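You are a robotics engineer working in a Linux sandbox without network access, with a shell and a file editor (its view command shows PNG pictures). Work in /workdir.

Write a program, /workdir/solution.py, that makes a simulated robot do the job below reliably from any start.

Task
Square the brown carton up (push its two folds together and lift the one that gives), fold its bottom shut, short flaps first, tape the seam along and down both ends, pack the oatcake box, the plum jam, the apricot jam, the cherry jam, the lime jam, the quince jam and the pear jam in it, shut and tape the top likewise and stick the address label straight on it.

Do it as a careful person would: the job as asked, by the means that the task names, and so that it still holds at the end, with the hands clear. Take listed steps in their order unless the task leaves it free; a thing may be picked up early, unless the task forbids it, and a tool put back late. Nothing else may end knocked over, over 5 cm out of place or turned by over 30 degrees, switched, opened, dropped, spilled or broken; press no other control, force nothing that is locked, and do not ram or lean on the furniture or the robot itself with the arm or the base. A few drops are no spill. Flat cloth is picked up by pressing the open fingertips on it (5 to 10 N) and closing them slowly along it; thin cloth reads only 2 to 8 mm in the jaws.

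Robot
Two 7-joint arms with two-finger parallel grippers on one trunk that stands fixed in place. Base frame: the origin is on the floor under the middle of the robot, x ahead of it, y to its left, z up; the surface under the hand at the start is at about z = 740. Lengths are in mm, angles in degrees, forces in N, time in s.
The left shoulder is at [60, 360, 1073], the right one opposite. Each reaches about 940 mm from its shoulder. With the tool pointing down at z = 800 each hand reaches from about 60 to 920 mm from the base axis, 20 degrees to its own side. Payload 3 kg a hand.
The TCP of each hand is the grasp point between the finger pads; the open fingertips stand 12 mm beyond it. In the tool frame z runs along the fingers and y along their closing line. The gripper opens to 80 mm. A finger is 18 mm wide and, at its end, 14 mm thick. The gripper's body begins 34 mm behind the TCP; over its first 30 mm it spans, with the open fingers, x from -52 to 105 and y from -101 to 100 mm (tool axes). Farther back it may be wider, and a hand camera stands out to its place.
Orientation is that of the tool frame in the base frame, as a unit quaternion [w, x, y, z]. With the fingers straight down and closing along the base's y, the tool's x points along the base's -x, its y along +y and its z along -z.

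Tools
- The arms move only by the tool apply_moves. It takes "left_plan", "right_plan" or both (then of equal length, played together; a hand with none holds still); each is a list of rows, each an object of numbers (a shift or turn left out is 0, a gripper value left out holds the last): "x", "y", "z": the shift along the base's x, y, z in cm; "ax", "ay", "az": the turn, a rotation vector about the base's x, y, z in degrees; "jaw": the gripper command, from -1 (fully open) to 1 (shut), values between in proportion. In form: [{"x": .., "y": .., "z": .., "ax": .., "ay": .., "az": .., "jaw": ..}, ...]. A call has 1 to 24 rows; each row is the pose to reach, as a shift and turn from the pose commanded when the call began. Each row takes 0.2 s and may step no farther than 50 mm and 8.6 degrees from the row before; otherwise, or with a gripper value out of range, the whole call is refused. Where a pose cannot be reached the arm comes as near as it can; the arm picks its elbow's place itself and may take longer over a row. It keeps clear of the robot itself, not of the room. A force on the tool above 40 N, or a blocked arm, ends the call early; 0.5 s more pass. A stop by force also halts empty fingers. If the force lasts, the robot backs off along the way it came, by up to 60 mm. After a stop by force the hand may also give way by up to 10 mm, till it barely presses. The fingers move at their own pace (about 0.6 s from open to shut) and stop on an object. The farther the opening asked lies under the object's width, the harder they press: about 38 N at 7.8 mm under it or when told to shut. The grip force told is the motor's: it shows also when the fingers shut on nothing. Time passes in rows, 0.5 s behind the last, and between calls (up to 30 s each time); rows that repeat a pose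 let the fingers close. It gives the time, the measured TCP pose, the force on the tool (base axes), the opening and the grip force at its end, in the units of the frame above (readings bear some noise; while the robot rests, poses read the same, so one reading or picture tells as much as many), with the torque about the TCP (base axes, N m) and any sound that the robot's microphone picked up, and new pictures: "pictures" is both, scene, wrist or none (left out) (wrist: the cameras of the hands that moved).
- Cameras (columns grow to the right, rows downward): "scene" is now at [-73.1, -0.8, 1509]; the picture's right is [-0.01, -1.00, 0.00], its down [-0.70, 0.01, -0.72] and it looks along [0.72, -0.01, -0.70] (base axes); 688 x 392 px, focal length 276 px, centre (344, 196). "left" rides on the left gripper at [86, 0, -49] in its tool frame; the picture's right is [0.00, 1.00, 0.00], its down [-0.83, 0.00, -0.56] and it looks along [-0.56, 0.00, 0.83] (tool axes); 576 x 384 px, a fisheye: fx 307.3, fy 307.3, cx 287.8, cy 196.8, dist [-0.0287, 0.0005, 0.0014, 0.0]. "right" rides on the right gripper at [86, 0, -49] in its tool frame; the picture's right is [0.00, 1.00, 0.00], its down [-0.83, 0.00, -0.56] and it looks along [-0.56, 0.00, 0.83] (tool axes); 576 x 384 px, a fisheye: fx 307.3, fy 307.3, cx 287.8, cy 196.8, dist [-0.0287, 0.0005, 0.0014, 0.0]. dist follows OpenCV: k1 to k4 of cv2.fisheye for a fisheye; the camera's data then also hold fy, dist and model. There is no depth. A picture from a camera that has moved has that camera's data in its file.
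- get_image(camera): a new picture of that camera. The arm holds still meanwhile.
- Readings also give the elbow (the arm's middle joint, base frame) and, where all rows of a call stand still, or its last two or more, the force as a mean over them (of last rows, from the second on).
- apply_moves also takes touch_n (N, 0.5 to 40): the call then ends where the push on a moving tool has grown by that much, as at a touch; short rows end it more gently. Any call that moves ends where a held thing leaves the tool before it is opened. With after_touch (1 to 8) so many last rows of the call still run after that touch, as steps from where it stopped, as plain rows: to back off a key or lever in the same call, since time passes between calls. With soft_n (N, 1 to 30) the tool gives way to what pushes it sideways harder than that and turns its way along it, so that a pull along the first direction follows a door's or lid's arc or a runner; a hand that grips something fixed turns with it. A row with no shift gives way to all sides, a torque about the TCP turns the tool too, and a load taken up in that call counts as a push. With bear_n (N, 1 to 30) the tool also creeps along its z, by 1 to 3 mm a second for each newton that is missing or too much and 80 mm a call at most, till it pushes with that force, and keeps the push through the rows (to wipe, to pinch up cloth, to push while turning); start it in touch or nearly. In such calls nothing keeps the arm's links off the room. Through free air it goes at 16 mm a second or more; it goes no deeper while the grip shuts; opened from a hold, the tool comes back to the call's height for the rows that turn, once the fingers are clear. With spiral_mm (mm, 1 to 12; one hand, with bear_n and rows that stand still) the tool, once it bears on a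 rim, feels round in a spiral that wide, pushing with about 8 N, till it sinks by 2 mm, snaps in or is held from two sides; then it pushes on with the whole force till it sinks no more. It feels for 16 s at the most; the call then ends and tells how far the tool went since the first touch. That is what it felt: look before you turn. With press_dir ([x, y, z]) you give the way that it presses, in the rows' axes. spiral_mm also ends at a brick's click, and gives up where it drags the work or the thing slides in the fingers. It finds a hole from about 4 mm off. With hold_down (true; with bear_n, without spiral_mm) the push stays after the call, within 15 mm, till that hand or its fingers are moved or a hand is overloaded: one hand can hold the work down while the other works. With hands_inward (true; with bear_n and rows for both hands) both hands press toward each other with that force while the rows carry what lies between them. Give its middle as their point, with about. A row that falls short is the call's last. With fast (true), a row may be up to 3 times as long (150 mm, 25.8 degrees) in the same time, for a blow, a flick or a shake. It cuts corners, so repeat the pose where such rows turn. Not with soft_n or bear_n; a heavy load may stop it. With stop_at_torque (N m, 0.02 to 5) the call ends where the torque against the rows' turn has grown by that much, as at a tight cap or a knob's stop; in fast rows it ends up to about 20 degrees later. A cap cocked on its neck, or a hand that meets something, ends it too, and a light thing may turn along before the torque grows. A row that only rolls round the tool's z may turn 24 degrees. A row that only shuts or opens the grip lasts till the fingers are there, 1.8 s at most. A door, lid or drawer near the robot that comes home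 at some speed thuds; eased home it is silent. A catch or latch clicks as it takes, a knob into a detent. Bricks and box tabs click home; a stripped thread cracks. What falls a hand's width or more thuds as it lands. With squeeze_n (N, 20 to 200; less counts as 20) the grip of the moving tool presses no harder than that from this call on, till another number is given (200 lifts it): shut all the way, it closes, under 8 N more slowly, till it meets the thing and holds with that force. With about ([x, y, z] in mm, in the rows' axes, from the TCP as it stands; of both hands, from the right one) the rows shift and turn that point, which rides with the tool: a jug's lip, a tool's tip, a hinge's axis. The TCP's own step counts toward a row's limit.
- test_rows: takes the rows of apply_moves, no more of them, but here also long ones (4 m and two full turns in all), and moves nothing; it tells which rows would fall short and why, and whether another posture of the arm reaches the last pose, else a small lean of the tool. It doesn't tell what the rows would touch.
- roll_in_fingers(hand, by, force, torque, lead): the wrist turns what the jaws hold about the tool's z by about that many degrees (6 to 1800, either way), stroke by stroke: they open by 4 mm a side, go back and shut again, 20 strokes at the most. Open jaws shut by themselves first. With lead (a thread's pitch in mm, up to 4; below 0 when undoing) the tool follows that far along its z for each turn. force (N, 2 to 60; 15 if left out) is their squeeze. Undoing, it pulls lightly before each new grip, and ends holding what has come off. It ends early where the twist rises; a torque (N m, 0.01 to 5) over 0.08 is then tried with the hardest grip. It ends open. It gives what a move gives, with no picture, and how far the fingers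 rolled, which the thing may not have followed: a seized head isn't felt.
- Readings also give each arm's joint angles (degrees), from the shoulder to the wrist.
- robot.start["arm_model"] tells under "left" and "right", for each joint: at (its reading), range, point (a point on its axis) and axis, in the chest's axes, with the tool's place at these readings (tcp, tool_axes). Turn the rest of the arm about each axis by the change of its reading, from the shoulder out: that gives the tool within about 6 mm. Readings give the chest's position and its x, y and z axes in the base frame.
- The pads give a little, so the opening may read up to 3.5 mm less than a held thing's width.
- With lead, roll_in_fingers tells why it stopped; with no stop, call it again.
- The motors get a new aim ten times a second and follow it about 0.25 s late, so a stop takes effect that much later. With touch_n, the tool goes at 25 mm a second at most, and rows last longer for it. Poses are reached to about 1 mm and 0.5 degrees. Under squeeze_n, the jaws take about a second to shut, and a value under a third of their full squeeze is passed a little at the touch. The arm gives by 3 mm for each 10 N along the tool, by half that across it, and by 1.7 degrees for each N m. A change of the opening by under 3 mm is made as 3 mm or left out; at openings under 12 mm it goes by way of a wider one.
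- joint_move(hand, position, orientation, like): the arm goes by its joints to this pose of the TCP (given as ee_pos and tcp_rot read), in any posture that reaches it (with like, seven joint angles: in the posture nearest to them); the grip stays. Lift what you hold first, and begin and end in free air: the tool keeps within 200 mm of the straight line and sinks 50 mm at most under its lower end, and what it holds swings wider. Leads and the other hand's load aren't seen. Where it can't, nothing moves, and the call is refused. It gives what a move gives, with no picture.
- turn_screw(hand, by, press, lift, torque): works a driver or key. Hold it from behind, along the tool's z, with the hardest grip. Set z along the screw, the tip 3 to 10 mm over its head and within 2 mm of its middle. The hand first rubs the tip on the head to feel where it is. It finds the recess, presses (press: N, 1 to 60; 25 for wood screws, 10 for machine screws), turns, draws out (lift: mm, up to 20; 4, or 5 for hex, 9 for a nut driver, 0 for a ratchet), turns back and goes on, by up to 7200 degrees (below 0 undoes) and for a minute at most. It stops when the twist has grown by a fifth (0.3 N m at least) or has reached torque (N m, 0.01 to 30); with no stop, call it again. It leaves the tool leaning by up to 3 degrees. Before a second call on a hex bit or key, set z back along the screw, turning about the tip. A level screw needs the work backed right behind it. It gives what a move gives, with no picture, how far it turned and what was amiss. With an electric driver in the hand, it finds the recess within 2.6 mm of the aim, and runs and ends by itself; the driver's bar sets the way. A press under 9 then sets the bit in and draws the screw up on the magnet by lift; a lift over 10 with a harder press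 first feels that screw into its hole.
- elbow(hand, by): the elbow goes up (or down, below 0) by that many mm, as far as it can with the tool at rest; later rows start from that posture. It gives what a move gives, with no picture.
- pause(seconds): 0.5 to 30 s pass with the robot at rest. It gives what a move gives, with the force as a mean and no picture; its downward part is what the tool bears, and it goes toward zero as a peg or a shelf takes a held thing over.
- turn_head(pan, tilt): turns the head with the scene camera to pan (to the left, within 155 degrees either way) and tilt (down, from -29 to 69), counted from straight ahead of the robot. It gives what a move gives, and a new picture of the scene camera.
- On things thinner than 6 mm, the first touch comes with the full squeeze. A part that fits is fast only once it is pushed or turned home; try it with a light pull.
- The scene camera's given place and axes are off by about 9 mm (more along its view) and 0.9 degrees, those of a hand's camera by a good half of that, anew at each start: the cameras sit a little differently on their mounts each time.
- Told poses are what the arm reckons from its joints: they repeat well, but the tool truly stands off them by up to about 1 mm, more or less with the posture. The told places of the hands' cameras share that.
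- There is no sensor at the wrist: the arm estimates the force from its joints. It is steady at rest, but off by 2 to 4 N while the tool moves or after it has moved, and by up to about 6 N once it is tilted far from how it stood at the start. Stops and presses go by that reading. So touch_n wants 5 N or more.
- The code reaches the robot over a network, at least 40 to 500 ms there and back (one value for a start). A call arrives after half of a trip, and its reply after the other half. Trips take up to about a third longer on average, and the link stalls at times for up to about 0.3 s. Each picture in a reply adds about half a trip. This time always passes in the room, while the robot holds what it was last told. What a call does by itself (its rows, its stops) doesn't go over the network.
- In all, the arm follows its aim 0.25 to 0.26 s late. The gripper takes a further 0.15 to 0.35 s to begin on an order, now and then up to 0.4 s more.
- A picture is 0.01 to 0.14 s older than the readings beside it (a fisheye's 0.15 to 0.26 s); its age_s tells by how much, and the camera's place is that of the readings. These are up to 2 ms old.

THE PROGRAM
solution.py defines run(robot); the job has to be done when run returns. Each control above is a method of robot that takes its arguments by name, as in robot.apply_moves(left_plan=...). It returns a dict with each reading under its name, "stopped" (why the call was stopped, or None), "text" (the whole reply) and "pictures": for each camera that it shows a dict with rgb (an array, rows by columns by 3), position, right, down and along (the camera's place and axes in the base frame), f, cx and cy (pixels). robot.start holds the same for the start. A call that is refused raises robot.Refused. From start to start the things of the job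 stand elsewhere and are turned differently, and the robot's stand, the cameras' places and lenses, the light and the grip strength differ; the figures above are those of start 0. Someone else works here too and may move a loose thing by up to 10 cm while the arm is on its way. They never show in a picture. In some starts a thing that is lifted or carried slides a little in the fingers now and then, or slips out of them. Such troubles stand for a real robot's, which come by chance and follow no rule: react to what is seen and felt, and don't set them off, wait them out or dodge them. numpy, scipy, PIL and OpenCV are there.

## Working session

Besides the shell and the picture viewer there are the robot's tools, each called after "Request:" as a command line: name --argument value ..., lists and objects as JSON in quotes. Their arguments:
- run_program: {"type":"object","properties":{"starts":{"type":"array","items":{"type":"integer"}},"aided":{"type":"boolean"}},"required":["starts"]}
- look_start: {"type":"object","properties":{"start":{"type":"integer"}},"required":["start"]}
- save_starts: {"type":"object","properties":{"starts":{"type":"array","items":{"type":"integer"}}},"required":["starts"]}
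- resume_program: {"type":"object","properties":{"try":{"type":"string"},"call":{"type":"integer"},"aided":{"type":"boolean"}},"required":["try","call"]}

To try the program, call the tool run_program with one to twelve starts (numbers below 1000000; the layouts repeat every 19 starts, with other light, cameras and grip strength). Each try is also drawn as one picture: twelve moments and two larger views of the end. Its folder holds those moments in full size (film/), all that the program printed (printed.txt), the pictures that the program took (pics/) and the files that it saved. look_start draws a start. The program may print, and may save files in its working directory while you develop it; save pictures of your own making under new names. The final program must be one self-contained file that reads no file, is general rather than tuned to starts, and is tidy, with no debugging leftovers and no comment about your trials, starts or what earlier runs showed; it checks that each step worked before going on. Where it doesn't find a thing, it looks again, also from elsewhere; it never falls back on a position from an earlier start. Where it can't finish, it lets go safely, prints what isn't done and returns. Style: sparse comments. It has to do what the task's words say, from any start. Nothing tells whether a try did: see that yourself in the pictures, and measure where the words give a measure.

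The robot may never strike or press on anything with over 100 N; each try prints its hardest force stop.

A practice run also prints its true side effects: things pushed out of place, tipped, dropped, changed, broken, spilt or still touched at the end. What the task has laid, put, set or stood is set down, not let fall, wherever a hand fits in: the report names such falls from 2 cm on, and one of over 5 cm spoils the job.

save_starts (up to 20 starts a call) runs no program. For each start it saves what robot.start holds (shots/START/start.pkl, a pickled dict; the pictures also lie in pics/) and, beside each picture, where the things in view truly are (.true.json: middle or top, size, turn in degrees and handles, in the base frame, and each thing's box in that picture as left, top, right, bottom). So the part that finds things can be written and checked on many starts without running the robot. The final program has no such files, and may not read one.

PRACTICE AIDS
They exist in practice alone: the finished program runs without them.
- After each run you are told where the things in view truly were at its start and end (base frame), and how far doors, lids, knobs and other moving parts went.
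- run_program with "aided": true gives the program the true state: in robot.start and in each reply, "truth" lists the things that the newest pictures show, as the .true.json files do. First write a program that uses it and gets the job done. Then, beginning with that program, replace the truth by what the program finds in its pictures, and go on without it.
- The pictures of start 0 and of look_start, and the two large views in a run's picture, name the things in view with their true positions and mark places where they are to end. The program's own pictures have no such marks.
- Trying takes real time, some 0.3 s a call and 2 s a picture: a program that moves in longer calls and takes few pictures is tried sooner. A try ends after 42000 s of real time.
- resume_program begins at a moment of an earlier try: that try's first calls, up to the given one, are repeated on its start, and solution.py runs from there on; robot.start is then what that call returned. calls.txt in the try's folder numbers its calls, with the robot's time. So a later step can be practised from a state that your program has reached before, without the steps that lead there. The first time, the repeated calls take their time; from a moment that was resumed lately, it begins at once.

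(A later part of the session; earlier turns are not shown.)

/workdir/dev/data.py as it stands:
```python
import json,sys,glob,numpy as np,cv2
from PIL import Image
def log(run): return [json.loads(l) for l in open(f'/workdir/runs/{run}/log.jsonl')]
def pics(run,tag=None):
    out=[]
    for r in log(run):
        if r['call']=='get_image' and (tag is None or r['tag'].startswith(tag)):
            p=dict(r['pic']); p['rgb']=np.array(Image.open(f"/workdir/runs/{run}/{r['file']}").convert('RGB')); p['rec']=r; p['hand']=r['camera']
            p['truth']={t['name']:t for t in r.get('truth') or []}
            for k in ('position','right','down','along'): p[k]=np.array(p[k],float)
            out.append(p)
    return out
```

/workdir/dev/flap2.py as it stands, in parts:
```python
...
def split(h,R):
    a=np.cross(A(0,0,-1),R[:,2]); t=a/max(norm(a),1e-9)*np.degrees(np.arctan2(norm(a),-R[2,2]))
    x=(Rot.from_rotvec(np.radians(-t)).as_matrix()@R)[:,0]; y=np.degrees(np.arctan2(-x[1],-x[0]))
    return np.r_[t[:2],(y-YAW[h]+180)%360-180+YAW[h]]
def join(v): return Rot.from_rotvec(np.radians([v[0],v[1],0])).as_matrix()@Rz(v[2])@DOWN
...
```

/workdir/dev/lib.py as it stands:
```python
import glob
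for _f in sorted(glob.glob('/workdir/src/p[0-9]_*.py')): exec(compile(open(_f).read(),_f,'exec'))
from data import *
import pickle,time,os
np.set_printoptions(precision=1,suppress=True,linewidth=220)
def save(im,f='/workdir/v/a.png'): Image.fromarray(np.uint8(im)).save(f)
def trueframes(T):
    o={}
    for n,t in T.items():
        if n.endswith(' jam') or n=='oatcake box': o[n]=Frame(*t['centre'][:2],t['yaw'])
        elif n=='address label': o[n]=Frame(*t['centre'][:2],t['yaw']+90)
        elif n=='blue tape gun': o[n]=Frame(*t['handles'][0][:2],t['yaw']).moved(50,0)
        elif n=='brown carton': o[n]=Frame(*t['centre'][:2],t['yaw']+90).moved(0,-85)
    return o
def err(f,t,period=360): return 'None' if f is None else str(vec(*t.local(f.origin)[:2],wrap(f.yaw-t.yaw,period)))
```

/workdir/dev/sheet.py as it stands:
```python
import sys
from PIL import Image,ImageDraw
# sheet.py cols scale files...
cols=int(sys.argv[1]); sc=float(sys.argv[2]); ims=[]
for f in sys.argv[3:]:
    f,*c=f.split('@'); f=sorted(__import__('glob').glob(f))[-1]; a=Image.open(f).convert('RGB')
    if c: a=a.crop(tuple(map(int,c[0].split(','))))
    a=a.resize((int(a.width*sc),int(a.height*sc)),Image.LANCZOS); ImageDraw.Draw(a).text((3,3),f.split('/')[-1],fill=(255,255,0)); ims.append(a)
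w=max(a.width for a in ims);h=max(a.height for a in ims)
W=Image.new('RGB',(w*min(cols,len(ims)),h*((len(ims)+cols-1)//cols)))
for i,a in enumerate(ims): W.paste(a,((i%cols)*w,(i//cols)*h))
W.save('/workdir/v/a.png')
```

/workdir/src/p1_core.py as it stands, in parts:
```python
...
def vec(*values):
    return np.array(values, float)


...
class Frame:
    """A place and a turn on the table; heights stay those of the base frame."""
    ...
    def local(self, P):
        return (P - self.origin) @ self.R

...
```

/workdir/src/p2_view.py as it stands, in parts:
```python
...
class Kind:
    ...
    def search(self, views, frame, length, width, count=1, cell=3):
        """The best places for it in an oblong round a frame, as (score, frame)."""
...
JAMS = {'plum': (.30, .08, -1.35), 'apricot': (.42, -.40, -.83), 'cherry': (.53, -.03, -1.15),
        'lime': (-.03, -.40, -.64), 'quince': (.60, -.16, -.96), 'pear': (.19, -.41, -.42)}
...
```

```bash
cd /workdir; cat /tmp/fake.out | cut -c1-260; cat dev/lg.py; python3 dev/lg.py 081_start12 290 345 | cut -c1-230
```

```text
0: t=1061 calls=385 jm=9 moved=6 
1: t=1023 calls=374 jm=4 moved=6 near oatcake box 3 left make_room:306>stand_aside:297>pick:171
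2: t=1082 calls=402 jm=6 moved=8 elbow tape:490>run_tape:536
3: t=1025 calls=376 jm=5 moved=6 
4: t=1064 calls=386 jm=9 moved=6 
5: t=15 calls=5 jm=1 moved=0 FAIL looking round survey:17>travel:46 no safe way for the arm
      left plan 33 from [ 367.2  512.1 1040. ] q [-42.3 -34.2  12.  155.   16.   62.6  60.6] entry [ 367.2  512.1 1040. ] room 303 n=44 best 56 [-32.6 -33.6   2.6 155.3  10.3  61.4  65.4] ((56, 'slack3'), 0, 0) of 2 miss 0
      right plan -1426 from [ 520. -290. 1060.] q [ 20.6 -13.6 -11.4 135.1  -3.1  58.3  11.1] entry [ 683.8  206.6 1040. ] room 78 n=0
6: t=1025 calls=375 jm=5 moved=6 
7: t=1093 calls=401 jm=5 moved=8 elbow tape:490>run_tape:536
8: t=1126 calls=407 jm=15 moved=7 CHOOSE oatcake box room-11 stretch664 left plan 28 from [ 656.9  222.4 1033.8] q [ -5.2  13.6  15.7 107.5  12.   59.9 -96.2] entry [715. 450. 842.] room 26 n=61 best 95 [ -36.4   42.1   32.2  100.   -29.5   46.6 -176.2] ((95, 
    CHOOSE oatcake box room-11 stretch664 left plan 28 from [ 656.9  222.4 1033.8] q [ -5.2  13.6  15.7 107.5  12.   59.9 -96.2] entry [715. 450. 842.] room 26 n=113 best 142 [ -3.4  36.6  -4.9 101.3   4.3  42.3 -16.5] ((142, 'apricot jam4'), 2, 0) of 4 miss 0
9: t=1057 calls=382 jm=8 moved=6 
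10: t=1078 calls=390 jm=9 moved=6 
11: t=852 calls=329 jm=7 moved=11 FAIL packing pack:563><genexpr>:563>handle:222><lambda>:563>stow:568>fetch:323 the quince jam is out of reach
12: t=1047 calls=381 jm=8 moved=6 
13: t=1096 calls=400 jm=10 moved=7 
14: t=1034 calls=381 jm=8 moved=6 
15: t=1114 calls=404 jm=11 moved=7 
16: t=1067 calls=385 jm=9 moved=6 
17: t=1036 calls=378 jm=6 moved=6 
18: t=1087 calls=397 jm=11 moved=7 
import sys,json,glob,numpy as np
np.set_printoptions(precision=0,suppress=True,linewidth=220)
# lg.py run [from to]  : says and notes; with a range all calls
runs=sorted(glob.glob('/workdir/runs/'+sys.argv[1]+'*')); rng=list(map(int,sys.argv[2:4])) if len(sys.argv)>3 else None
pat=sys.argv[2] if len(sys.argv)==3 else None
import re
I=lambda v:'['+' '.join('%d'%round(x) for x in v)+']'
for run in runs:
  if len(runs)>1: print('==',run.split('/')[-1])
  for l in open(run+'/log.jsonl'):
    r=json.loads(l); o=None
    if rng and not rng[0]<=r['n']<=rng[1]: continue
    note=re.sub(r'\(the readings.*?\)|; the commanded pose.*?(/|$)|stopped in ','',r.get('note','')).replace('the force on the tool ','')
    w='>'.join(r.get('where','').split('>')[-3:])
    if r['call']=='say': o=f"{r['n']} {r['text']}"
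    elif rng:
        o=f"{r['n']} {r['call'][:5]} {w} "+('' if r['call']=='get_image' else ' '.join(f"{h[0]}{I(r[h+'_ee_pos'])}F{I(r[h+'_contact_force'])}w{r[h+'_gripper_width']:.0f}" for h in ('left','right')))+' '+note[:200]
    elif note and not re.fullmatch(r'(heard: (rip|snap|, )+|row \d+ \(\w+ hand\): changed by as much as was asked| / )+',note): o=f"{r['n']} {w} {note[:220]}"
    if o and (not pat or re.search(pat,o)): print(o)
290 apply put:1287>travel:746>play:237 l[591 51 1004]F[0 -1 -1]w49 r[569 -274 1034]F[1 0 1]w80 
291 apply stow:1676>put:1289>play:237 l[592 51 884]F[0 -1 -1]w49 r[569 -273 1034]F[1 0 1]w80 
292 apply put:1290>feel:273>play:237 l[592 50 813]F[1 -1 0]w49 r[569 -273 1034]F[3 -1 0]w80 row 15 (left hand): changed by as much as was asked
293 apply let_go:1299>grip:267>play:237 l[592 50 813]F[1 0 0]w57 r[569 -273 1034]F[2 -1 0]w80 
294 apply let_go:1302>shift:263>play:237 l[591 51 843]F[0 -1 0]w56 r[569 -273 1034]F[2 -1 0]w80 
295 apply let_go:1303>shift:263>play:237 l[592 51 1008]F[1 -2 0]w56 r[569 -273 1034]F[2 -1 0]w80 
296 apply stow:1678>travel:746>play:237 l[638 140 1020]F[-1 0 0]w80 r[569 -273 1034]F[0 -1 0]w80 
297 apply stow:1678>travel:746>play:237 l[677 216 1030]F[1 -1 0]w80 r[569 -273 1034]F[3 -2 0]w80 
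298 apply pick:1261>travel:746>play:237 l[612 468 846]F[0 -2 0]w80 r[569 -273 1034]F[1 -2 1]w80 
299 pause fetch:1418>pick:1263>look:1158 l[612 468 846]F[1 -2 0]w80 r[569 -273 1034]F[1 -2 1]w80 
300 get_i fetch:1418>pick:1263>look:1159  
300 refind cherry jam True moved 1.8 err [-0.7 -1.4  0. ]
301 apply fetch:1418>pick:1271>play:237 l[614 469 830]F[0 -1 0]w80 r[569 -273 1034]F[1 0 0]w80 
302 apply pick:1272>feel:273>play:237 l[614 469 800]F[-1 -1 1]w80 r[569 -273 1034]F[1 -1 0]w80 
303 apply pick:1272>grip:267>play:237 l[614 469 800]F[-1 0 1]w49 r[569 -273 1034]F[1 0 0]w80 
304 apply pick:1278>shift:263>play:237 l[614 469 888]F[0 -1 -2]w49 r[569 -273 1034]F[0 -2 1]w80 
305 apply travel:744>glide:750>play:237 l[614 469 969]F[0 0 -1]w49 r[569 -273 1034]F[1 0 1]w80 
306 apply put:1287>travel:746>play:237 l[628 34 1002]F[0 -1 -2]w49 r[569 -274 1034]F[1 0 1]w80 
307 apply stow:1676>put:1289>play:237 l[628 34 882]F[0 -2 -1]w49 r[569 -274 1034]F[2 -1 0]w80 
308 apply put:1290>feel:273>play:237 l[627 34 872]F[0 -2 -1]w49 r[569 -274 1034]F[2 0 1]w80 row 4 (left hand): changed by as much as was asked
309 apply stow:1676>put:1292>play:237 l[628 34 1003]F[2 -2 -1]w48 r[569 -274 1034]F[1 0 1]w80 
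310 apply travel:744>glide:750>play:237 l[627 34 1022]F[2 -2 -2]w48 r[569 -274 1034]F[1 -1 0]w80 
311 apply put:1287>travel:746>play:237 l[612 419 889]F[1 -2 -2]w48 r[568 -274 1034]F[1 0 1]w80 
312 apply put:1290>feel:273>play:237 l[613 419 801]F[1 -1 0]w48 r[569 -274 1034]F[2 1 1]w80 row 19 (left hand): changed by as much as was asked
313 apply let_go:1299>grip:267>play:237 l[612 419 801]F[0 -1 0]w62 r[569 -274 1034]F[2 1 1]w80 
314 apply let_go:1302>shift:263>play:237 l[612 420 831]F[-1 -1 0]w62 r[569 -274 1034]F[2 1 1]w80 
315 apply let_go:1303>shift:263>play:237 l[612 419 894]F[0 -1 0]w62 r[568 -274 1034]F[2 0 0]w80 
316 apply inspect:1223>travel:746>play:237 l[676 216 1034]F[0 -1 0]w80 r[546 -269 1034]F[2 0 1]w80 
317 pause stow:1681>inspect:1224>look:1158 l[676 216 1034]F[0 -1 0]w80 r[546 -269 1034]F[2 0 1]w80 
318 get_i stow:1681>inspect:1224>look:1159  
319 get_i stow:1681>inspect:1224>look:1159  
319 CARTON top 2 guess (611.6, -25.7, -15.1) [-58, -58, -18, -18] got (611.1, -26.0, -15.1) [-58, -60, -18, -18] 0.59 true (612.5, -26.5, -15.0) [-58, -58, -19, -17] [89.9]
320 apply pick:1261>travel:746>play:237 l[611 420 846]F[0 -2 1]w80 r[546 -269 1034]F[0 -1 0]w80 
321 pause fetch:1418>pick:1263>look:1158 l[611 420 846]F[0 -1 1]w80 r[546 -269 1034]F[0 -1 0]w80 
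322 get_i fetch:1418>pick:1263>look:1159  
322 refind cherry jam True moved 0.4 err [-0.1 -1.4  0. ]
323 apply fetch:1418>pick:1271>play:237 l[612 420 832]F[0 -2 1]w80 r[546 -269 1034]F[2 -1 1]w80 
324 apply pick:1272>feel:273>play:237 l[611 420 802]F[1 -1 0]w80 r[546 -269 1034]F[2 -1 2]w80 
325 apply pick:1272>grip:267>play:237 l[611 420 802]F[1 -1 0]w48 r[546 -269 1034]F[2 -1 2]w80 
326 apply pick:1278>shift:263>play:237 l[611 420 889]F[1 -1 -2]w48 r[546 -269 1034]F[1 0 0]w80 
327 apply travel:744>glide:750>play:237 l[610 420 989]F[1 -1 -2]w48 r[547 -269 1034]F[0 -1 1]w80 
328 apply put:1287>travel:746>play:237 l[626 33 1003]F[0 -1 -1]w48 r[546 -269 1034]F[1 -1 0]w80 
329 apply stow:1676>put:1289>play:237 l[626 33 883]F[0 -1 -2]w48 r[546 -269 1034]F[2 -1 0]w80 
330 apply put:1290>feel:273>play:237 l[626 33 874]F[-1 -2 0]w48 r[546 -269 1034]F[1 1 0]w80 row 4 (left hand): changed by as much as was asked
331 apply stow:1676>put:1292>play:237 l[628 34 1003]F[0 -2 -1]w48 r[546 -269 1034]F[1 0 0]w80 
332 apply travel:744>glide:750>play:237 l[628 34 1022]F[1 -1 -3]w48 r[547 -269 1034]F[1 0 0]w80 
333 apply put:1287>travel:746>play:237 l[662 467 890]F[0 0 -1]w48 r[546 -269 1034]F[0 0 0]w80 
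334 apply put:1290>feel:273>play:237 l[662 467 804]F[0 -1 -1]w48 r[546 -269 1034]F[1 1 0]w80 row 19 (left hand): changed by as much as was asked
335 apply let_go:1299>grip:267>play:237 l[662 467 804]F[0 -1 0]w62 r[546 -269 1034]F[1 0 0]w80 
336 apply let_go:1302>shift:263>play:237 l[662 467 834]F[1 -1 -1]w62 r[546 -269 1034]F[1 1 0]w80 
337 apply let_go:1303>shift:263>play:237 l[662 468 896]F[1 0 -1]w62 r[547 -269 1034]F[1 0 1]w80 
338 apply inspect:1223>travel:746>play:237 l[676 215 1034]F[0 -2 1]w80 r[546 -269 1033]F[-1 -1 -1]w80 
339 pause stow:1681>inspect:1224>look:1158 l[676 215 1034]F[0 -1 1]w80 r[546 -269 1033]F[-1 0 -1]w80 
340 get_i stow:1681>inspect:1224>look:1159  
341 get_i stow:1681>inspect:1224>look:1159  
341 CARTON top 2 guess (611.1, -26.0, -15.1) [-58, -58, -18, -18] got (612.1, -26.7, -15.1) [-58, -58, -16, -18] 0.59 true (612.5, -26.5, -15.0) [-58, -58, -19, -17] [89.9]
342 apply pick:1261>travel:746>play:237 l[661 467 846]F[0 0 -1]w80 r[546 -269 1033]F[1 0 1]w80 
343 pause fetch:1418>pick:1263>look:1158 l[661 466 846]F[0 0 -1]w80 r[546 -269 1033]F[1 0 1]w80 
344 get_i fetch:1418>pick:1263>look:1159  
344 refind cherry jam True moved 1.3 err [-0.9 -0.3  0. ]
345 apply fetch:1418>pick:1271>play:237 l[662 468 831]F[0 -2 0]w80 r[546 -269 1034]F[0 -2 1]w80 
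```

```bash
cd /workdir; ls runs/081_start17/*.png | tail -22 | tr '\n' ' '; python3 dev/lg.py 081_start17 255 310 | grep -v -e pause -e get_i | cut -c1-130; diff <(sed -n '/def stow/,/def peel_label/p' src_075/p6_job.py) <(sed -n '/def stow/,/def peel_label/p' src/p6_job.py); grep -n "^SLOTS" src_075/p6_job.py
```

```text
runs/081_start17/p204_left.png runs/081_start17/p205_right.png runs/081_start17/p221_left.png runs/081_start17/p222_right.png runs/081_start17/p229_left.png runs/081_start17/p230_right.png runs/081_start17/p237_left.png runs/081_start17/p238_right.png runs/081_start17/p241_left.png runs/081_start17/p256_left.png runs/081_start17/p272_left.png runs/081_start17/p291_left.png runs/081_start17/p309_left.png runs/081_start17/p310_right.png runs/081_start17/p313_left.png runs/081_start17/p331_left.png runs/081_start17/p332_right.png runs/081_start17/p335_left.png runs/081_start17/p353_left.png runs/081_start17/p354_right.png runs/081_start17/p355_left.png runs/081_start17/p356_right.png 256 refind plum jam True moved 0.9 err [-0.4 -0.4  0. ]
257 apply fetch:1418>pick:1271>play:237 l[578 340 831]F[-1 1 0]w80 r[580 -273 1034]F[0 -1 2]w80 
258 apply pick:1272>feel:273>play:237 l[577 340 802]F[0 1 1]w80 r[580 -273 1034]F[0 -1 2]w80 
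259 apply pick:1272>grip:267>play:237 l[578 340 802]F[0 1 1]w50 r[580 -273 1034]F[0 -1 2]w80 
260 apply pick:1278>shift:263>play:237 l[577 340 889]F[0 2 -3]w50 r[580 -273 1034]F[0 -1 2]w80 
261 apply travel:737>change_posture:754>play:237 l[676 30 1069]F[0 2 -2]w50 r[580 -273 1034]F[0 0 2]w80 
262 joint travel:737>change_posture:757>reposture:291 l[677 30 1069]F[-1 2 -2]w50 r[580 -273 1034]F[0 -1 1]w80 
263 apply put:1287>travel:746>play:237 l[678 30 1004]F[-1 1 -2]w50 r[580 -273 1034]F[0 0 2]w80 
264 apply stow:1676>put:1289>play:237 l[678 30 884]F[-2 2 0]w50 r[580 -273 1034]F[0 -1 2]w80 
265 apply put:1290>feel:273>play:237 l[678 30 813]F[-1 3 4]w50 r[580 -273 1034]F[-1 0 2]w80 
266 apply let_go:1299>grip:267>play:237 l[678 30 813]F[-1 2 1]w56 r[580 -273 1034]F[-1 0 2]w80 
267 apply let_go:1302>shift:263>play:237 l[677 30 840]F[-1 2 -2]w56 r[580 -273 1034]F[-1 0 2]w80 
268 apply let_go:1303>shift:263>play:237 l[677 31 1006]F[-1 2 -1]w56 r[580 -273 1034]F[0 1 2]w80 
269 apply stow:1678>travel:746>play:237 l[683 215 1030]F[-1 1 0]w80 r[581 -273 1034]F[0 0 2]w80 
270 apply pick:1261>travel:746>play:237 l[632 418 846]F[0 1 1]w80 r[581 -273 1034]F[-1 -1 2]w80 
272 refind apricot jam True moved 0.4 err [-0.5 -0.2  0. ]
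273 apply fetch:1418>pick:1271>play:237 l[632 417 831]F[-1 1 2]w80 r[580 -273 1034]F[-1 -1 1]w80 
274 apply pick:1272>feel:273>play:237 l[632 418 801]F[0 1 2]w80 r[580 -273 1034]F[-1 0 1]w80 
275 apply pick:1272>grip:267>play:237 l[632 418 801]F[-1 1 2]w49 r[581 -273 1034]F[-1 0 1]w80 
276 apply pick:1278>shift:263>play:237 l[632 418 889]F[-1 3 -3]w49 r[581 -273 1034]F[-1 -1 1]w80 
277 apply travel:744>glide:750>play:237 l[631 418 989]F[-1 0 -2]w49 r[581 -273 1034]F[1 -1 2]w80 
278 apply put:1287>travel:746>play:237 l[616 226 1007]F[0 2 -1]w49 r[581 -273 1034]F[0 -1 1]w80 
279 apply put:1287>travel:746>play:237 l[602 49 1004]F[0 2 0]w49 r[580 -273 1034]F[1 -2 1]w80 
280 apply stow:1676>put:1289>play:237 l[602 49 884]F[-1 1 0]w49 r[581 -273 1034]F[2 -1 2]w80 
281 apply put:1290>feel:273>play:237 l[602 49 813]F[0 1 0]w49 r[581 -273 1034]F[0 -1 1]w80 row 15 (left hand): changed by as much 
282 apply let_go:1299>grip:267>play:237 l[602 49 813]F[0 1 1]w56 r[581 -273 1034]F[0 -1 1]w80 
283 apply let_go:1302>shift:263>play:237 l[601 50 843]F[0 1 -2]w56 r[581 -273 1034]F[0 -1 1]w80 
284 apply let_go:1303>shift:263>play:237 l[602 49 1008]F[-1 2 0]w56 r[581 -273 1033]F[1 -2 2]w80 
285 apply stow:1678>travel:746>play:237 l[646 139 1019]F[0 1 0]w80 r[581 -273 1034]F[1 0 2]w80 
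286 apply stow:1678>travel:746>play:237 l[683 216 1030]F[-2 0 0]w80 r[581 -273 1034]F[1 0 1]w80 
287 apply travel:737>change_posture:754>play:237 l[589 508 846]F[0 1 1]w80 r[581 -273 1033]F[2 -1 2]w80 
288 joint travel:737>change_posture:757>reposture:291 l[589 508 846]F[-1 0 -1]w80 r[580 -273 1034]F[1 0 1]w80 
289 apply pick:1261>travel:746>play:237 l[589 508 846]F[-1 1 -1]w80 r[581 -273 1034]F[1 0 1]w80 
291 refind cherry jam True moved 1.2 err [ 0.4 -0.   0. ]
292 apply fetch:1418>pick:1271>play:237 l[589 509 830]F[-1 0 1]w80 r[580 -273 1034]F[1 -1 1]w80 
293 apply pick:1272>feel:273>play:237 l[589 509 801]F[-1 1 0]w80 r[581 -273 1034]F[1 -1 1]w80 
294 apply pick:1272>grip:267>play:237 l[589 509 801]F[-1 1 -1]w50 r[581 -273 1034]F[1 -1 1]w80 
295 apply pick:1278>shift:263>play:237 l[589 509 888]F[0 0 -2]w50 r[581 -273 1034]F[1 0 1]w80 
296 apply travel:744>glide:750>play:237 l[589 509 969]F[0 1 -2]w50 r[581 -273 1033]F[1 -2 1]w80 
297 apply put:1287>travel:746>play:237 l[636 32 1002]F[-1 1 -2]w50 r[580 -273 1034]F[0 0 1]w80 
298 apply stow:1676>put:1289>play:237 l[637 33 882]F[0 2 -2]w50 r[580 -273 1034]F[0 0 1]w80 
299 apply put:1290>feel:273>play:237 l[637 33 871]F[0 1 0]w50 r[580 -273 1034]F[0 0 1]w80 row 4 (left hand): changed by as much as
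300 apply stow:1676>put:1292>play:237 l[637 32 1002]F[0 1 -3]w50 r[581 -273 1034]F[1 -1 1]w80 
301 apply travel:744>glide:750>play:237 l[637 32 1023]F[-2 2 -3]w50 r[580 -273 1034]F[1 -1 1]w80 
302 apply put:1287>travel:746>play:237 l[638 460 889]F[-1 0 -1]w50 r[580 -273 1034]F[1 0 0]w80 
303 apply put:1290>feel:273>play:237 l[637 460 800]F[0 1 2]w50 r[580 -273 1034]F[1 0 0]w80 row 19 (left hand): changed by as much 
304 apply let_go:1299>grip:267>play:237 l[637 460 800]F[0 1 2]w64 r[580 -273 1034]F[1 0 0]w80 
305 apply let_go:1302>shift:263>play:237 l[636 460 831]F[-1 1 -1]w64 r[580 -273 1034]F[2 0 0]w80 
306 apply let_go:1303>shift:263>play:237 l[637 460 894]F[-1 0 -1]w64 r[581 -273 1034]F[2 -1 0]w80 
307 apply inspect:1223>travel:746>play:237 l[683 216 1034]F[-1 1 0]w80 r[562 -269 1034]F[0 -1 2]w80 
310 CARTON top 2 guess (622.7, -26.9, -14.0) [-58, -58, -18, -18] got (621.6, -26.2, -14.0) [-58, -60, -18, -16] 0.62 true (621.5,
14c14
<             self.put_on_table(hand, self.free_places(hand, thing, frame.at(0, 0, TABLE)))
---
>             self.put_on_table(hand, floor(frame, 110, 200))
11:SLOTS = (54, 79, 0, -4, 14), (-54, 79, 180, -4, 14), (0, 72, 0, -12, 0)
```

```bash
cd /workdir; python3 dev/sheet.py 2 1.1 runs/081_start17/p309_left.png runs/081_start17/p310_right.png runs/081_start12/p318_left.png runs/081_start12/p319_right.png; python3 dev/lg.py '081_start1[267]' 'CARTON top' | cut -c1-200;  python3 dev/lg.py '081_start[69]' 'CARTON top' | cut -c1-200; python3 - <<'E'
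import json
for s in (17,12,16,6,9,18):
    for l in open(f'/workdir/runs/081_start{s}/log.jsonl'):
        r=json.loads(l)
        if r.get('tag')=='packing' and 'feel' in r.get('where','') and 'put:' in r['where'] and 'put_on' not in r['where']: print(s,r['n'],[ (h[0],[round(x) for x in r[h+'_ee_pos']],[round(x) for x in r[h+'_contact_force']]) for h in ('left','right') if r[h+'_ee_pos'][2]<950],r['note'][:40])
E
```

```text
== 081_start12
231 CARTON top 2 guess (615.3, -25.2, -10.2) [0, 0, 0, 0] got (614.3, -25.8, -10.3) [0, 0, 0, 0] 0.74 true (615.0, -26.0, -9.9) [0, 0, 0, 1] [89.9]
239 CARTON top 2 guess (614.3, -25.8, -10.3) [-58, -58, 0, 0] got (613.9, -26.1, -10.3) [-58, -60, 0, 0] 0.69 true (614.5, -27.0, -10.2) [-58, -58, 0, 1] [89.9]
247 CARTON top 2 guess (613.9, -26.1, -10.3) [-58, -58, -18, -18] got (611.6, -25.7, -15.1) [-58, -60, -18, -18] 0.65 true (612.5, -26.5, -15.0) [-58, -58, -19, -17] [89.9]
319 CARTON top 2 guess (611.6, -25.7, -15.1) [-58, -58, -18, -18] got (611.1, -26.0, -15.1) [-58, -60, -18, -18] 0.59 true (612.5, -26.5, -15.0) [-58, -58, -19, -17] [89.9]
341 CARTON top 2 guess (611.1, -26.0, -15.1) [-58, -58, -18, -18] got (612.1, -26.7, -15.1) [-58, -58, -16, -18] 0.59 true (612.5, -26.5, -15.0) [-58, -58, -19, -17] [89.9]
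363 CARTON top 2 guess (612.1, -26.7, -15.1) [-58, -58, -18, -18] got (612.1, -26.7, -15.4) [-58, -58, -16, -18] 0.59 true (612.5, -26.5, -15.0) [-58, -58, -19, -17] [89.9]
== 081_start16
244 CARTON top 2 guess (617.0, -26.2, -10.2) [0, 0, 0, 0] got (615.3, -27.1, -10.2) [0, -2, 0, 0] 0.75 true (615.5, -25.5, -10.2) [0, 0, 0, 1] [89.9]
252 CARTON top 2 guess (615.3, -27.1, -10.2) [-58, -58, 0, 0] got (614.6, -26.6, -10.2) [-58, -60, 0, 0] 0.71 true (615.0, -27.0, -10.4) [-58, -58, 0, 1] [89.9]
260 CARTON top 2 guess (614.6, -26.6, -10.2) [-58, -58, -18, -18] got (611.9, -27.2, -14.6) [-58, -60, -18, -18] 0.67 true (613.0, -27.0, -14.7) [-58, -58, -19, -17] [89.9]
347 CARTON top 2 guess (611.9, -27.2, -14.6) [-58, -58, -18, -18] got (612.0, -28.5, -14.6) [-60, -60, -18, -18] 0.61 true (613.0, -27.0, -14.7) [-58, -58, -19, -17] [89.9]
369 CARTON top 2 guess (612.0, -28.5, -14.6) [-58, -58, -18, -18] got (612.3, -29.0, -14.6) [-60, -58, -18, -18] 0.6 true (613.0, -27.0, -14.7) [-58, -58, -19, -17] [89.9]
391 CARTON top 2 guess (612.3, -29.0, -14.6) [-58, -58, -18, -18] got (612.4, -28.6, -14.5) [-60, -60, -18, -18] 0.6 true (613.0, -27.0, -14.7) [-58, -58, -19, -17] [89.9]
== 081_start17
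222 CARTON top 2 guess (622.0, -29.2, -10.2) [0, 0, 0, 0] got (622.9, -28.1, -9.8) [0, 0, 0, 0] 0.75 true (622.5, -29.0, -10.2) [0, 0, 0, 1] [89.9]
230 CARTON top 2 guess (622.9, -28.1, -9.8) [-58, -58, 0, 0] got (623.1, -27.0, -9.8) [-58, -58, 0, 0] 0.71 true (622.5, -28.0, -9.7) [-58, -58, 0, 1] [89.9]
238 CARTON top 2 guess (623.1, -27.0, -9.8) [-58, -58, -18, -18] got (622.7, -26.9, -14.0) [-58, -58, -16, -18] 0.67 true (621.5, -28.0, -14.0) [-58, -58, -18, -16] [89.9]
310 CARTON top 2 guess (622.7, -26.9, -14.0) [-58, -58, -18, -18] got (621.6, -26.2, -14.0) [-58, -60, -18, -16] 0.62 true (621.5, -28.0, -14.0) [-58, -58, -18, -16] [89.9]
332 CARTON top 2 guess (621.6, -26.2, -14.0) [-58, -58, -18, -18] got (621.8, -27.1, -13.9) [-58, -60, -18, -14] 0.6 true (621.5, -28.0, -14.0) [-58, -58, -18, -16] [89.9]
354 CARTON top 2 guess (621.8, -27.1, -13.9) [-58, -58, -18, -18] got (621.2, -28.2, -13.9) [-58, -58, -18, -14] 0.62 true (621.5, -28.0, -14.0) [-58, -58, -18, -16] [89.9]
== 081_start6
218 CARTON top 2 guess (617.0, -26.2, -10.2) [0, 0, 0, 0] got (617.9, -27.6, -8.9) [0, 0, 0, 0] 0.74 true (617.5, -26.5, -9.2) [0, 0, 0, 1] [90.0]
226 CARTON top 2 guess (617.9, -27.6, -8.9) [-58, -58, 0, 0] got (617.7, -28.7, -8.6) [-58, -58, 0, 0] 0.7 true (617.0, -28.5, -9.0) [-58, -58, 0, 1] [90.0]
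234 CARTON top 2 guess (617.7, -28.7, -8.6) [-58, -58, -18, -18] got (616.9, -28.5, -12.6) [-56, -58, -18, -16] 0.66 true (617.5, -28.0, -12.6) [-57, -58, -18, -17] [90.0]
352 CARTON top 2 guess (616.9, -28.5, -12.6) [-58, -58, -18, -18] got (617.8, -29.6, -12.6) [-58, -58, -16, -16] 0.61 true (617.5, -28.5, -12.6) [-57, -58, -18, -17] [90.0]
361 CARTON top 2 guess (617.8, -29.6, -12.6) [50, 50, -16, -16] got (617.8, -29.6, -12.7) [42, 44, -16, -16] 0.68 true (617.5, -28.5, -12.6) [44, 45, -18, -17] [90.0]
374 CARTON top 2 guess (617.8, -29.6, -12.7) [85, 85, 25, 25] got (617.2, -30.6, -14.2) [84, 84, 25, 27] 0.79 true (617.5, -29.0, -14.0) [84, 84, 24, 26] [89.9]
383 CARTON top 2 guess (617.2, -30.6, -14.2) [87, 87, 44, 44] got (617.5, -29.1, -13.6) [84, 86, 44, 44] 0.82 true (617.5, -29.0, -14.0) [87, 87, 43, 43] [89.9]
397 CARTON top 2 guess (617.0, -26.2, -10.2) [87, 87, 44, 44] got (617.9, -25.1, -10.0) [84, 86, 42, 44] 0.82 true (618.0, -25.0, -10.4) [87, 87, 42, 42] [89.9]
451 CARTON top 2 guess (617.9, -25.1, -10.0) [90, 90, 90, 90] got (618.2, -26.0, -10.3) [90, 90, 86, 88] 0.84 true (618.5, -25.0, -10.2) [90, 90, 90, 90] [89.9]
474 CARTON top 2 guess (618.2, -26.0, -10.3) [90, 90, 90, 90] got (617.3, -24.2, -9.6) [106, 90, 88, 90] 0.74 true (618.5, -25.0, -10.2) [90, 90, 90, 90] [89.9]
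489 CARTON top 2 guess (617.3, -24.2, -9.6) [90, 90, 90, 90] got (617.3, -25.8, -10.3) [96, 92, 86, 88] 0.75 true (618.5, -25.0, -10.2) [90, 90, 90, 90] [89.9]
== 081_start9
222 CARTON top 2 guess (622.0, -29.2, -10.2) [0, 0, 0, 0] got (622.8, -28.9, -10.0) [0, 0, 0, 0] 0.74 true (622.5, -30.0, -10.2) [0, 0, 0, 1] [89.9]
230 CARTON top 2 guess (622.8, -28.9, -10.0) [-58, -58, 0, 0] got (623.5, -28.7, -9.7) [-58, -58, 0, 0] 0.71 true (623.0, -29.5, -9.9) [-58, -58, 0, 1] [89.9]
238 CARTON top 2 guess (623.5, -28.7, -9.7) [-58, -58, -18, -18] got (622.7, -28.5, -13.9) [-56, -60, -18, -16] 0.67 true (623.0, -29.0, -14.3) [-58, -58, -18, -17] [89.9]
355 CARTON top 2 guess (622.7, -28.5, -13.9) [-58, -58, -18, -18] got (624.2, -28.8, -13.9) [-58, -58, -16, -18] 0.63 true (623.0, -29.0, -14.3) [-58, -58, -18, -17] [89.9]
364 CARTON top 2 guess (624.2, -28.8, -13.9) [50, 50, -16, -18] got (624.1, -29.2, -14.4) [44, 42, -16, -18] 0.7 true (623.0, -29.0, -14.3) [46, 44, -18, -17] [89.9]
377 CARTON top 2 guess (624.1, -29.2, -14.4) [85, 85, 25, 25] got (623.8, -28.8, -15.0) [82, 84, 27, 30] 0.79 true (624.0, -29.5, -15.2) [85, 85, 25, 29] [89.9]
386 CARTON top 2 guess (623.8, -28.8, -15.0) [87, 87, 44, 44] got (624.1, -29.3, -15.3) [86, 84, 44, 44] 0.82 true (624.0, -29.5, -15.2) [87, 87, 43, 44] [89.9]
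400 CARTON top 2 guess (622.0, -29.2, -10.2) [87, 87, 44, 44] got (622.5, -28.9, -9.8) [86, 84, 44, 44] 0.82 true (622.5, -29.0, -10.2) [87, 87, 43, 43] [89.9]
17 249 [('l', [650, -33, 800], [-1, 1, 1])] stopped in row 15 (left hand): the force
17 265 [('l', [678, 30, 813], [-1, 3, 4])] 
17 281 [('l', [602, 49, 813], [0, 1, 0])] stopped in row 15 (left hand): the force
17 299 [('l', [637, 33, 871], [0, 1, 0])] stopped in row 4 (left hand): the force 
17 321 [('l', [636, 34, 871], [0, 1, -2])] stopped in row 5 (left hand): the force 
17 343 [('l', [637, 32, 871], [-1, 1, -2])] stopped in row 5 (left hand): the force 
12 258 [('l', [639, -32, 801], [-1, 0, 5])] 
12 276 [('l', [668, 31, 812], [1, 1, 3])] 
12 292 [('l', [592, 50, 813], [1, -1, 0])] stopped in row 15 (left hand): the force
12 308 [('l', [627, 34, 872], [0, -2, -1])] stopped in row 4 (left hand): the force 
12 330 [('l', [626, 33, 874], [-1, -2, 0])] stopped in row 4 (left hand): the force 
12 352 [('l', [628, 32, 872], [-1, -1, 1])] stopped in row 4 (left hand): the force 
16 271 [('l', [639, -35, 801], [-1, -2, 0])] stopped in row 15 (left hand): the force
16 287 [('l', [668, 28, 813], [0, -1, 3])] 
16 305 [('l', [592, 48, 813], [0, -1, -1])] stopped in row 15 (left hand): the force
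16 336 [('l', [628, 32, 874], [2, -1, -1])] stopped in row 4 (left hand): the force 
16 358 [('l', [627, 30, 872], [1, -2, -1])] stopped in row 5 (left hand): the force 
16 380 [('l', [628, 31, 871], [0, 0, -1])] stopped in row 5 (left hand): the force 
6 245 [('l', [644, -34, 800], [0, 1, 4])] 
6 261 [('l', [670, 29, 814], [1, -1, 1])] stopped in row 15 (left hand): the force
6 277 [('l', [594, 48, 813], [2, -1, 1])] stopped in row 15 (left hand): the force
6 295 [('l', [630, 32, 812], [1, -1, 1])] stopped in row 15 (left hand): the force
6 310 [('r', [642, -107, 812], [0, 1, 1])] stopped in row 15 (right hand): the forc
6 326 [('r', [563, -86, 812], [0, 1, 0])] stopped in row 15 (right hand): the forc
6 344 [('r', [604, -88, 812], [-1, 0, 1])] stopped in row 15 (right hand): the forc
9 251 [('l', [651, -35, 800], [1, 2, 3])] 
9 266 [('l', [678, 29, 813], [0, 0, 1])] stopped in row 15 (left hand): the force
9 282 [('l', [601, 48, 813], [2, 2, 0])] stopped in row 15 (left hand): the force
9 298 [('l', [637, 31, 812], [2, 3, -1])] stopped in row 15 (left hand): the force
9 315 [('r', [644, -104, 812], [0, 0, 3])] stopped in row 15 (right hand): the forc
9 331 [('r', [567, -86, 813], [1, 0, 2])] stopped in row 15 (right hand): the forc
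9 347 [('r', [609, -88, 811], [0, -3, 5])] 
18 271 [('l', [641, -34, 801], [0, -1, 3])] stopped in row 15 (left hand): the force
18 287 [('l', [669, 28, 812], [-1, 0, 0])] stopped in row 15 (left hand): the force
18 304 [('l', [593, 49, 813], [-1, 1, 1])] stopped in row 15 (left hand): the force
18 320 [('l', [630, 32, 812], [0, 0, 1])] stopped in row 15 (left hand): the force
18 335 [('r', [634, -103, 812], [3, 0, 0])] stopped in row 15 (right hand): the forc
18 350 [('r', [558, -84, 814], [3, 2, 0])] stopped in row 15 (right hand): the forc
18 366 [('r', [598, -87, 812], [1, 1, 0])] stopped in row 15 (right hand): the forc
```

View /workdir/v/a.png

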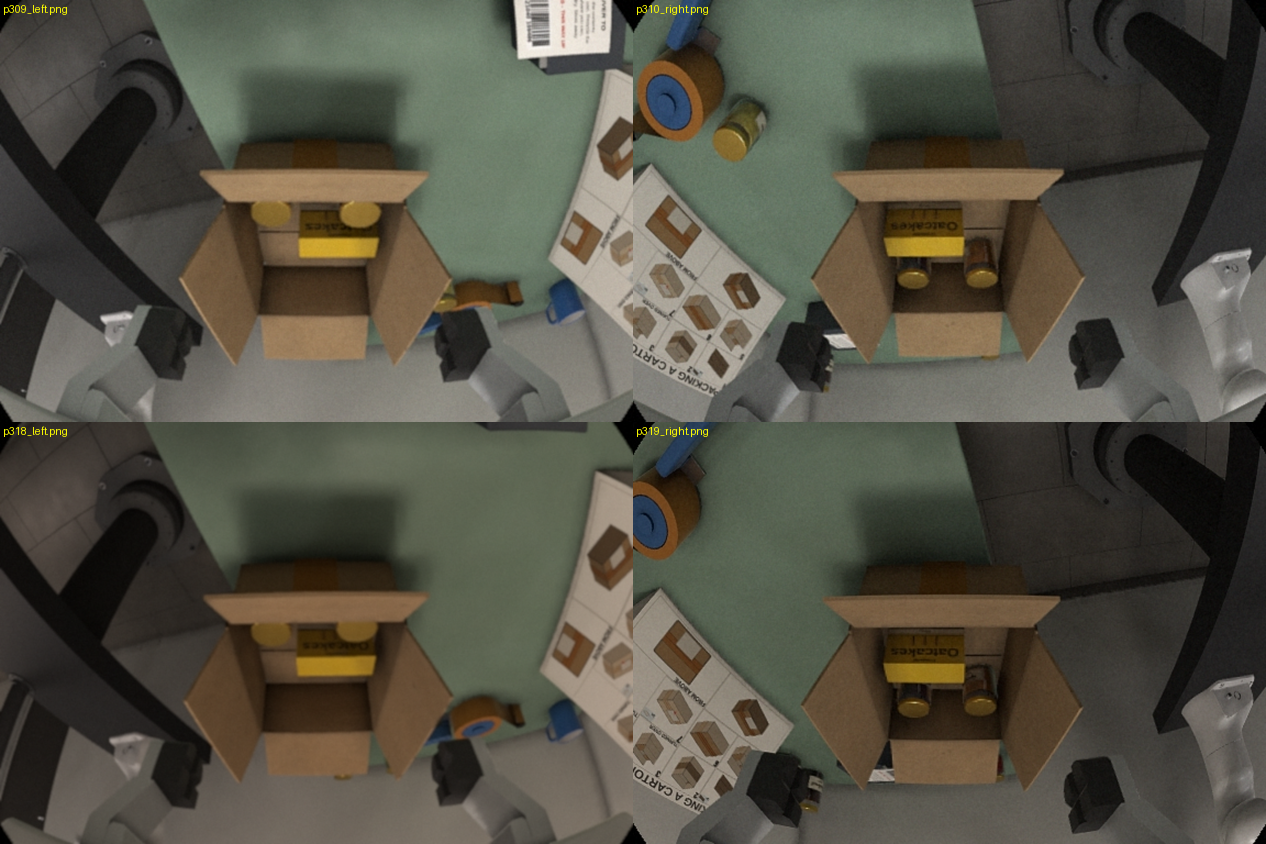

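```bash
cd /workdir/dev; cat > t33.py <<'E'
from lib import *
import sys,re
for f in sorted(glob.glob(f'/workdir/runs/{sys.argv[1]}*/log.jsonl')):
    T={};last=None;done=False
    for l in open(f):
        r=json.loads(l)
        if r['call']=='get_image' and r['tag'] in('packing','shutting the top') and 'inspect' in r['where']:
            if r['camera']=='left': T={}
            T.update({t['name']:t for t in r.get('truth') or []})
        if r['call']=='say' and r['text'].startswith('CARTON top') and r['tag'] in('packing','shutting the top') and 'true' in r['text'] and not done:
            fr=Frame(*eval(re.search(r'true (\(.*?\))',r['text'])[1])); o=[]
            for k in ['oatcake box']+[j+' jam' for j in JAMS]:
                if k in T:
                    p=fr.local(vec(*T[k]['centre']))
                    if abs(p[1])<130: o.append('%s(%.0f,%.0f,%.0f)'%(k[:2],*p))
            last=f.split('/')[-2]+' '+' '.join(o); done=r['tag']!='packing'
    if last: print(last)
E
python3 t33.py '0[6-8]'
```

```text
068_start0 oa(28,10,773) pl(60,68,779) ap(-61,69,779) li(60,-72,779) qu(-61,-79,779) pe(-24,-34,771)
071_start0 oa(27,-0,774)
072_start0 oa(29,2,773) pl(51,73,779) ap(-54,72,779) ch(-1,65,779) li(53,-75,779) qu(-53,-73,779) pe(-0,-66,779)
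072_start11 oa(31,6,774) pl(54,74,779) ap(-50,74,779) ch(-0,68,779) li(48,-80,779) qu(-56,-72,779) pe(-1,-63,779)
072_start13 oa(28,2,773) pl(54,75,779) ap(-51,74,779) ch(0,67,779) li(54,-73,779) qu(-53,-72,779) pe(-1,-64,779)
072_start3 oa(29,0,774) pl(51,73,779) ap(-50,71,779) ch(1,65,779) li(53,-75,779) qu(-54,-75,779) pe(-0,-67,779)
075_start10 oa(30,4,774) pl(53,73,779) ap(-51,72,779) ch(-1,67,779) li(47,-81,779) qu(-56,-72,779) pe(-3,-64,779)
075_start2 oa(27,0,774) pl(52,74,779) ap(-50,79,779) ch(-1,68,779) li(50,-72,779) qu(-53,-74,779) pe(-1,-67,779)
075_start4 oa(30,1,774) pl(50,73,779) ap(-55,74,779) ch(-0,65,779) li(51,-72,779) qu(-51,-74,779) pe(-1,-65,779)
075_start7 oa(28,2,773) pl(49,72,779) ap(-57,75,779) ch(-1,65,779) li(53,-70,779) qu(-51,-72,779) pe(-2,-67,779)
075_start8 oa(27,1,773) pl(53,73,779) ap(-52,74,779) ch(-1,66,779) li(52,-72,779) qu(-53,-73,779) pe(1,-68,779)
081_start12 oa(24,1,774) pl(45,80,779) ap(-51,74,779)
081_start16 oa(26,-0,774) pl(48,73,779) ap(-50,72,779)
081_start17 oa(30,1,774) pl(50,72,779) ap(-50,73,779)
081_start18 oa(27,1,773) pl(50,71,779) ap(-53,72,779) ch(-1,67,779) li(55,-74,779) qu(-55,-75,779) pe(-1,-65,779)
081_start6 oa(29,3,773) pl(55,74,779) ap(-52,74,779) ch(-1,66,779) li(51,-75,779) qu(-57,-74,779) pe(-2,-65,779)
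081_start9 oa(29,1,773) pl(50,75,779) ap(-55,74,779) ch(-2,70,779) li(58,-74,779) qu(-52,-74,779) pe(0,-66,779)
```

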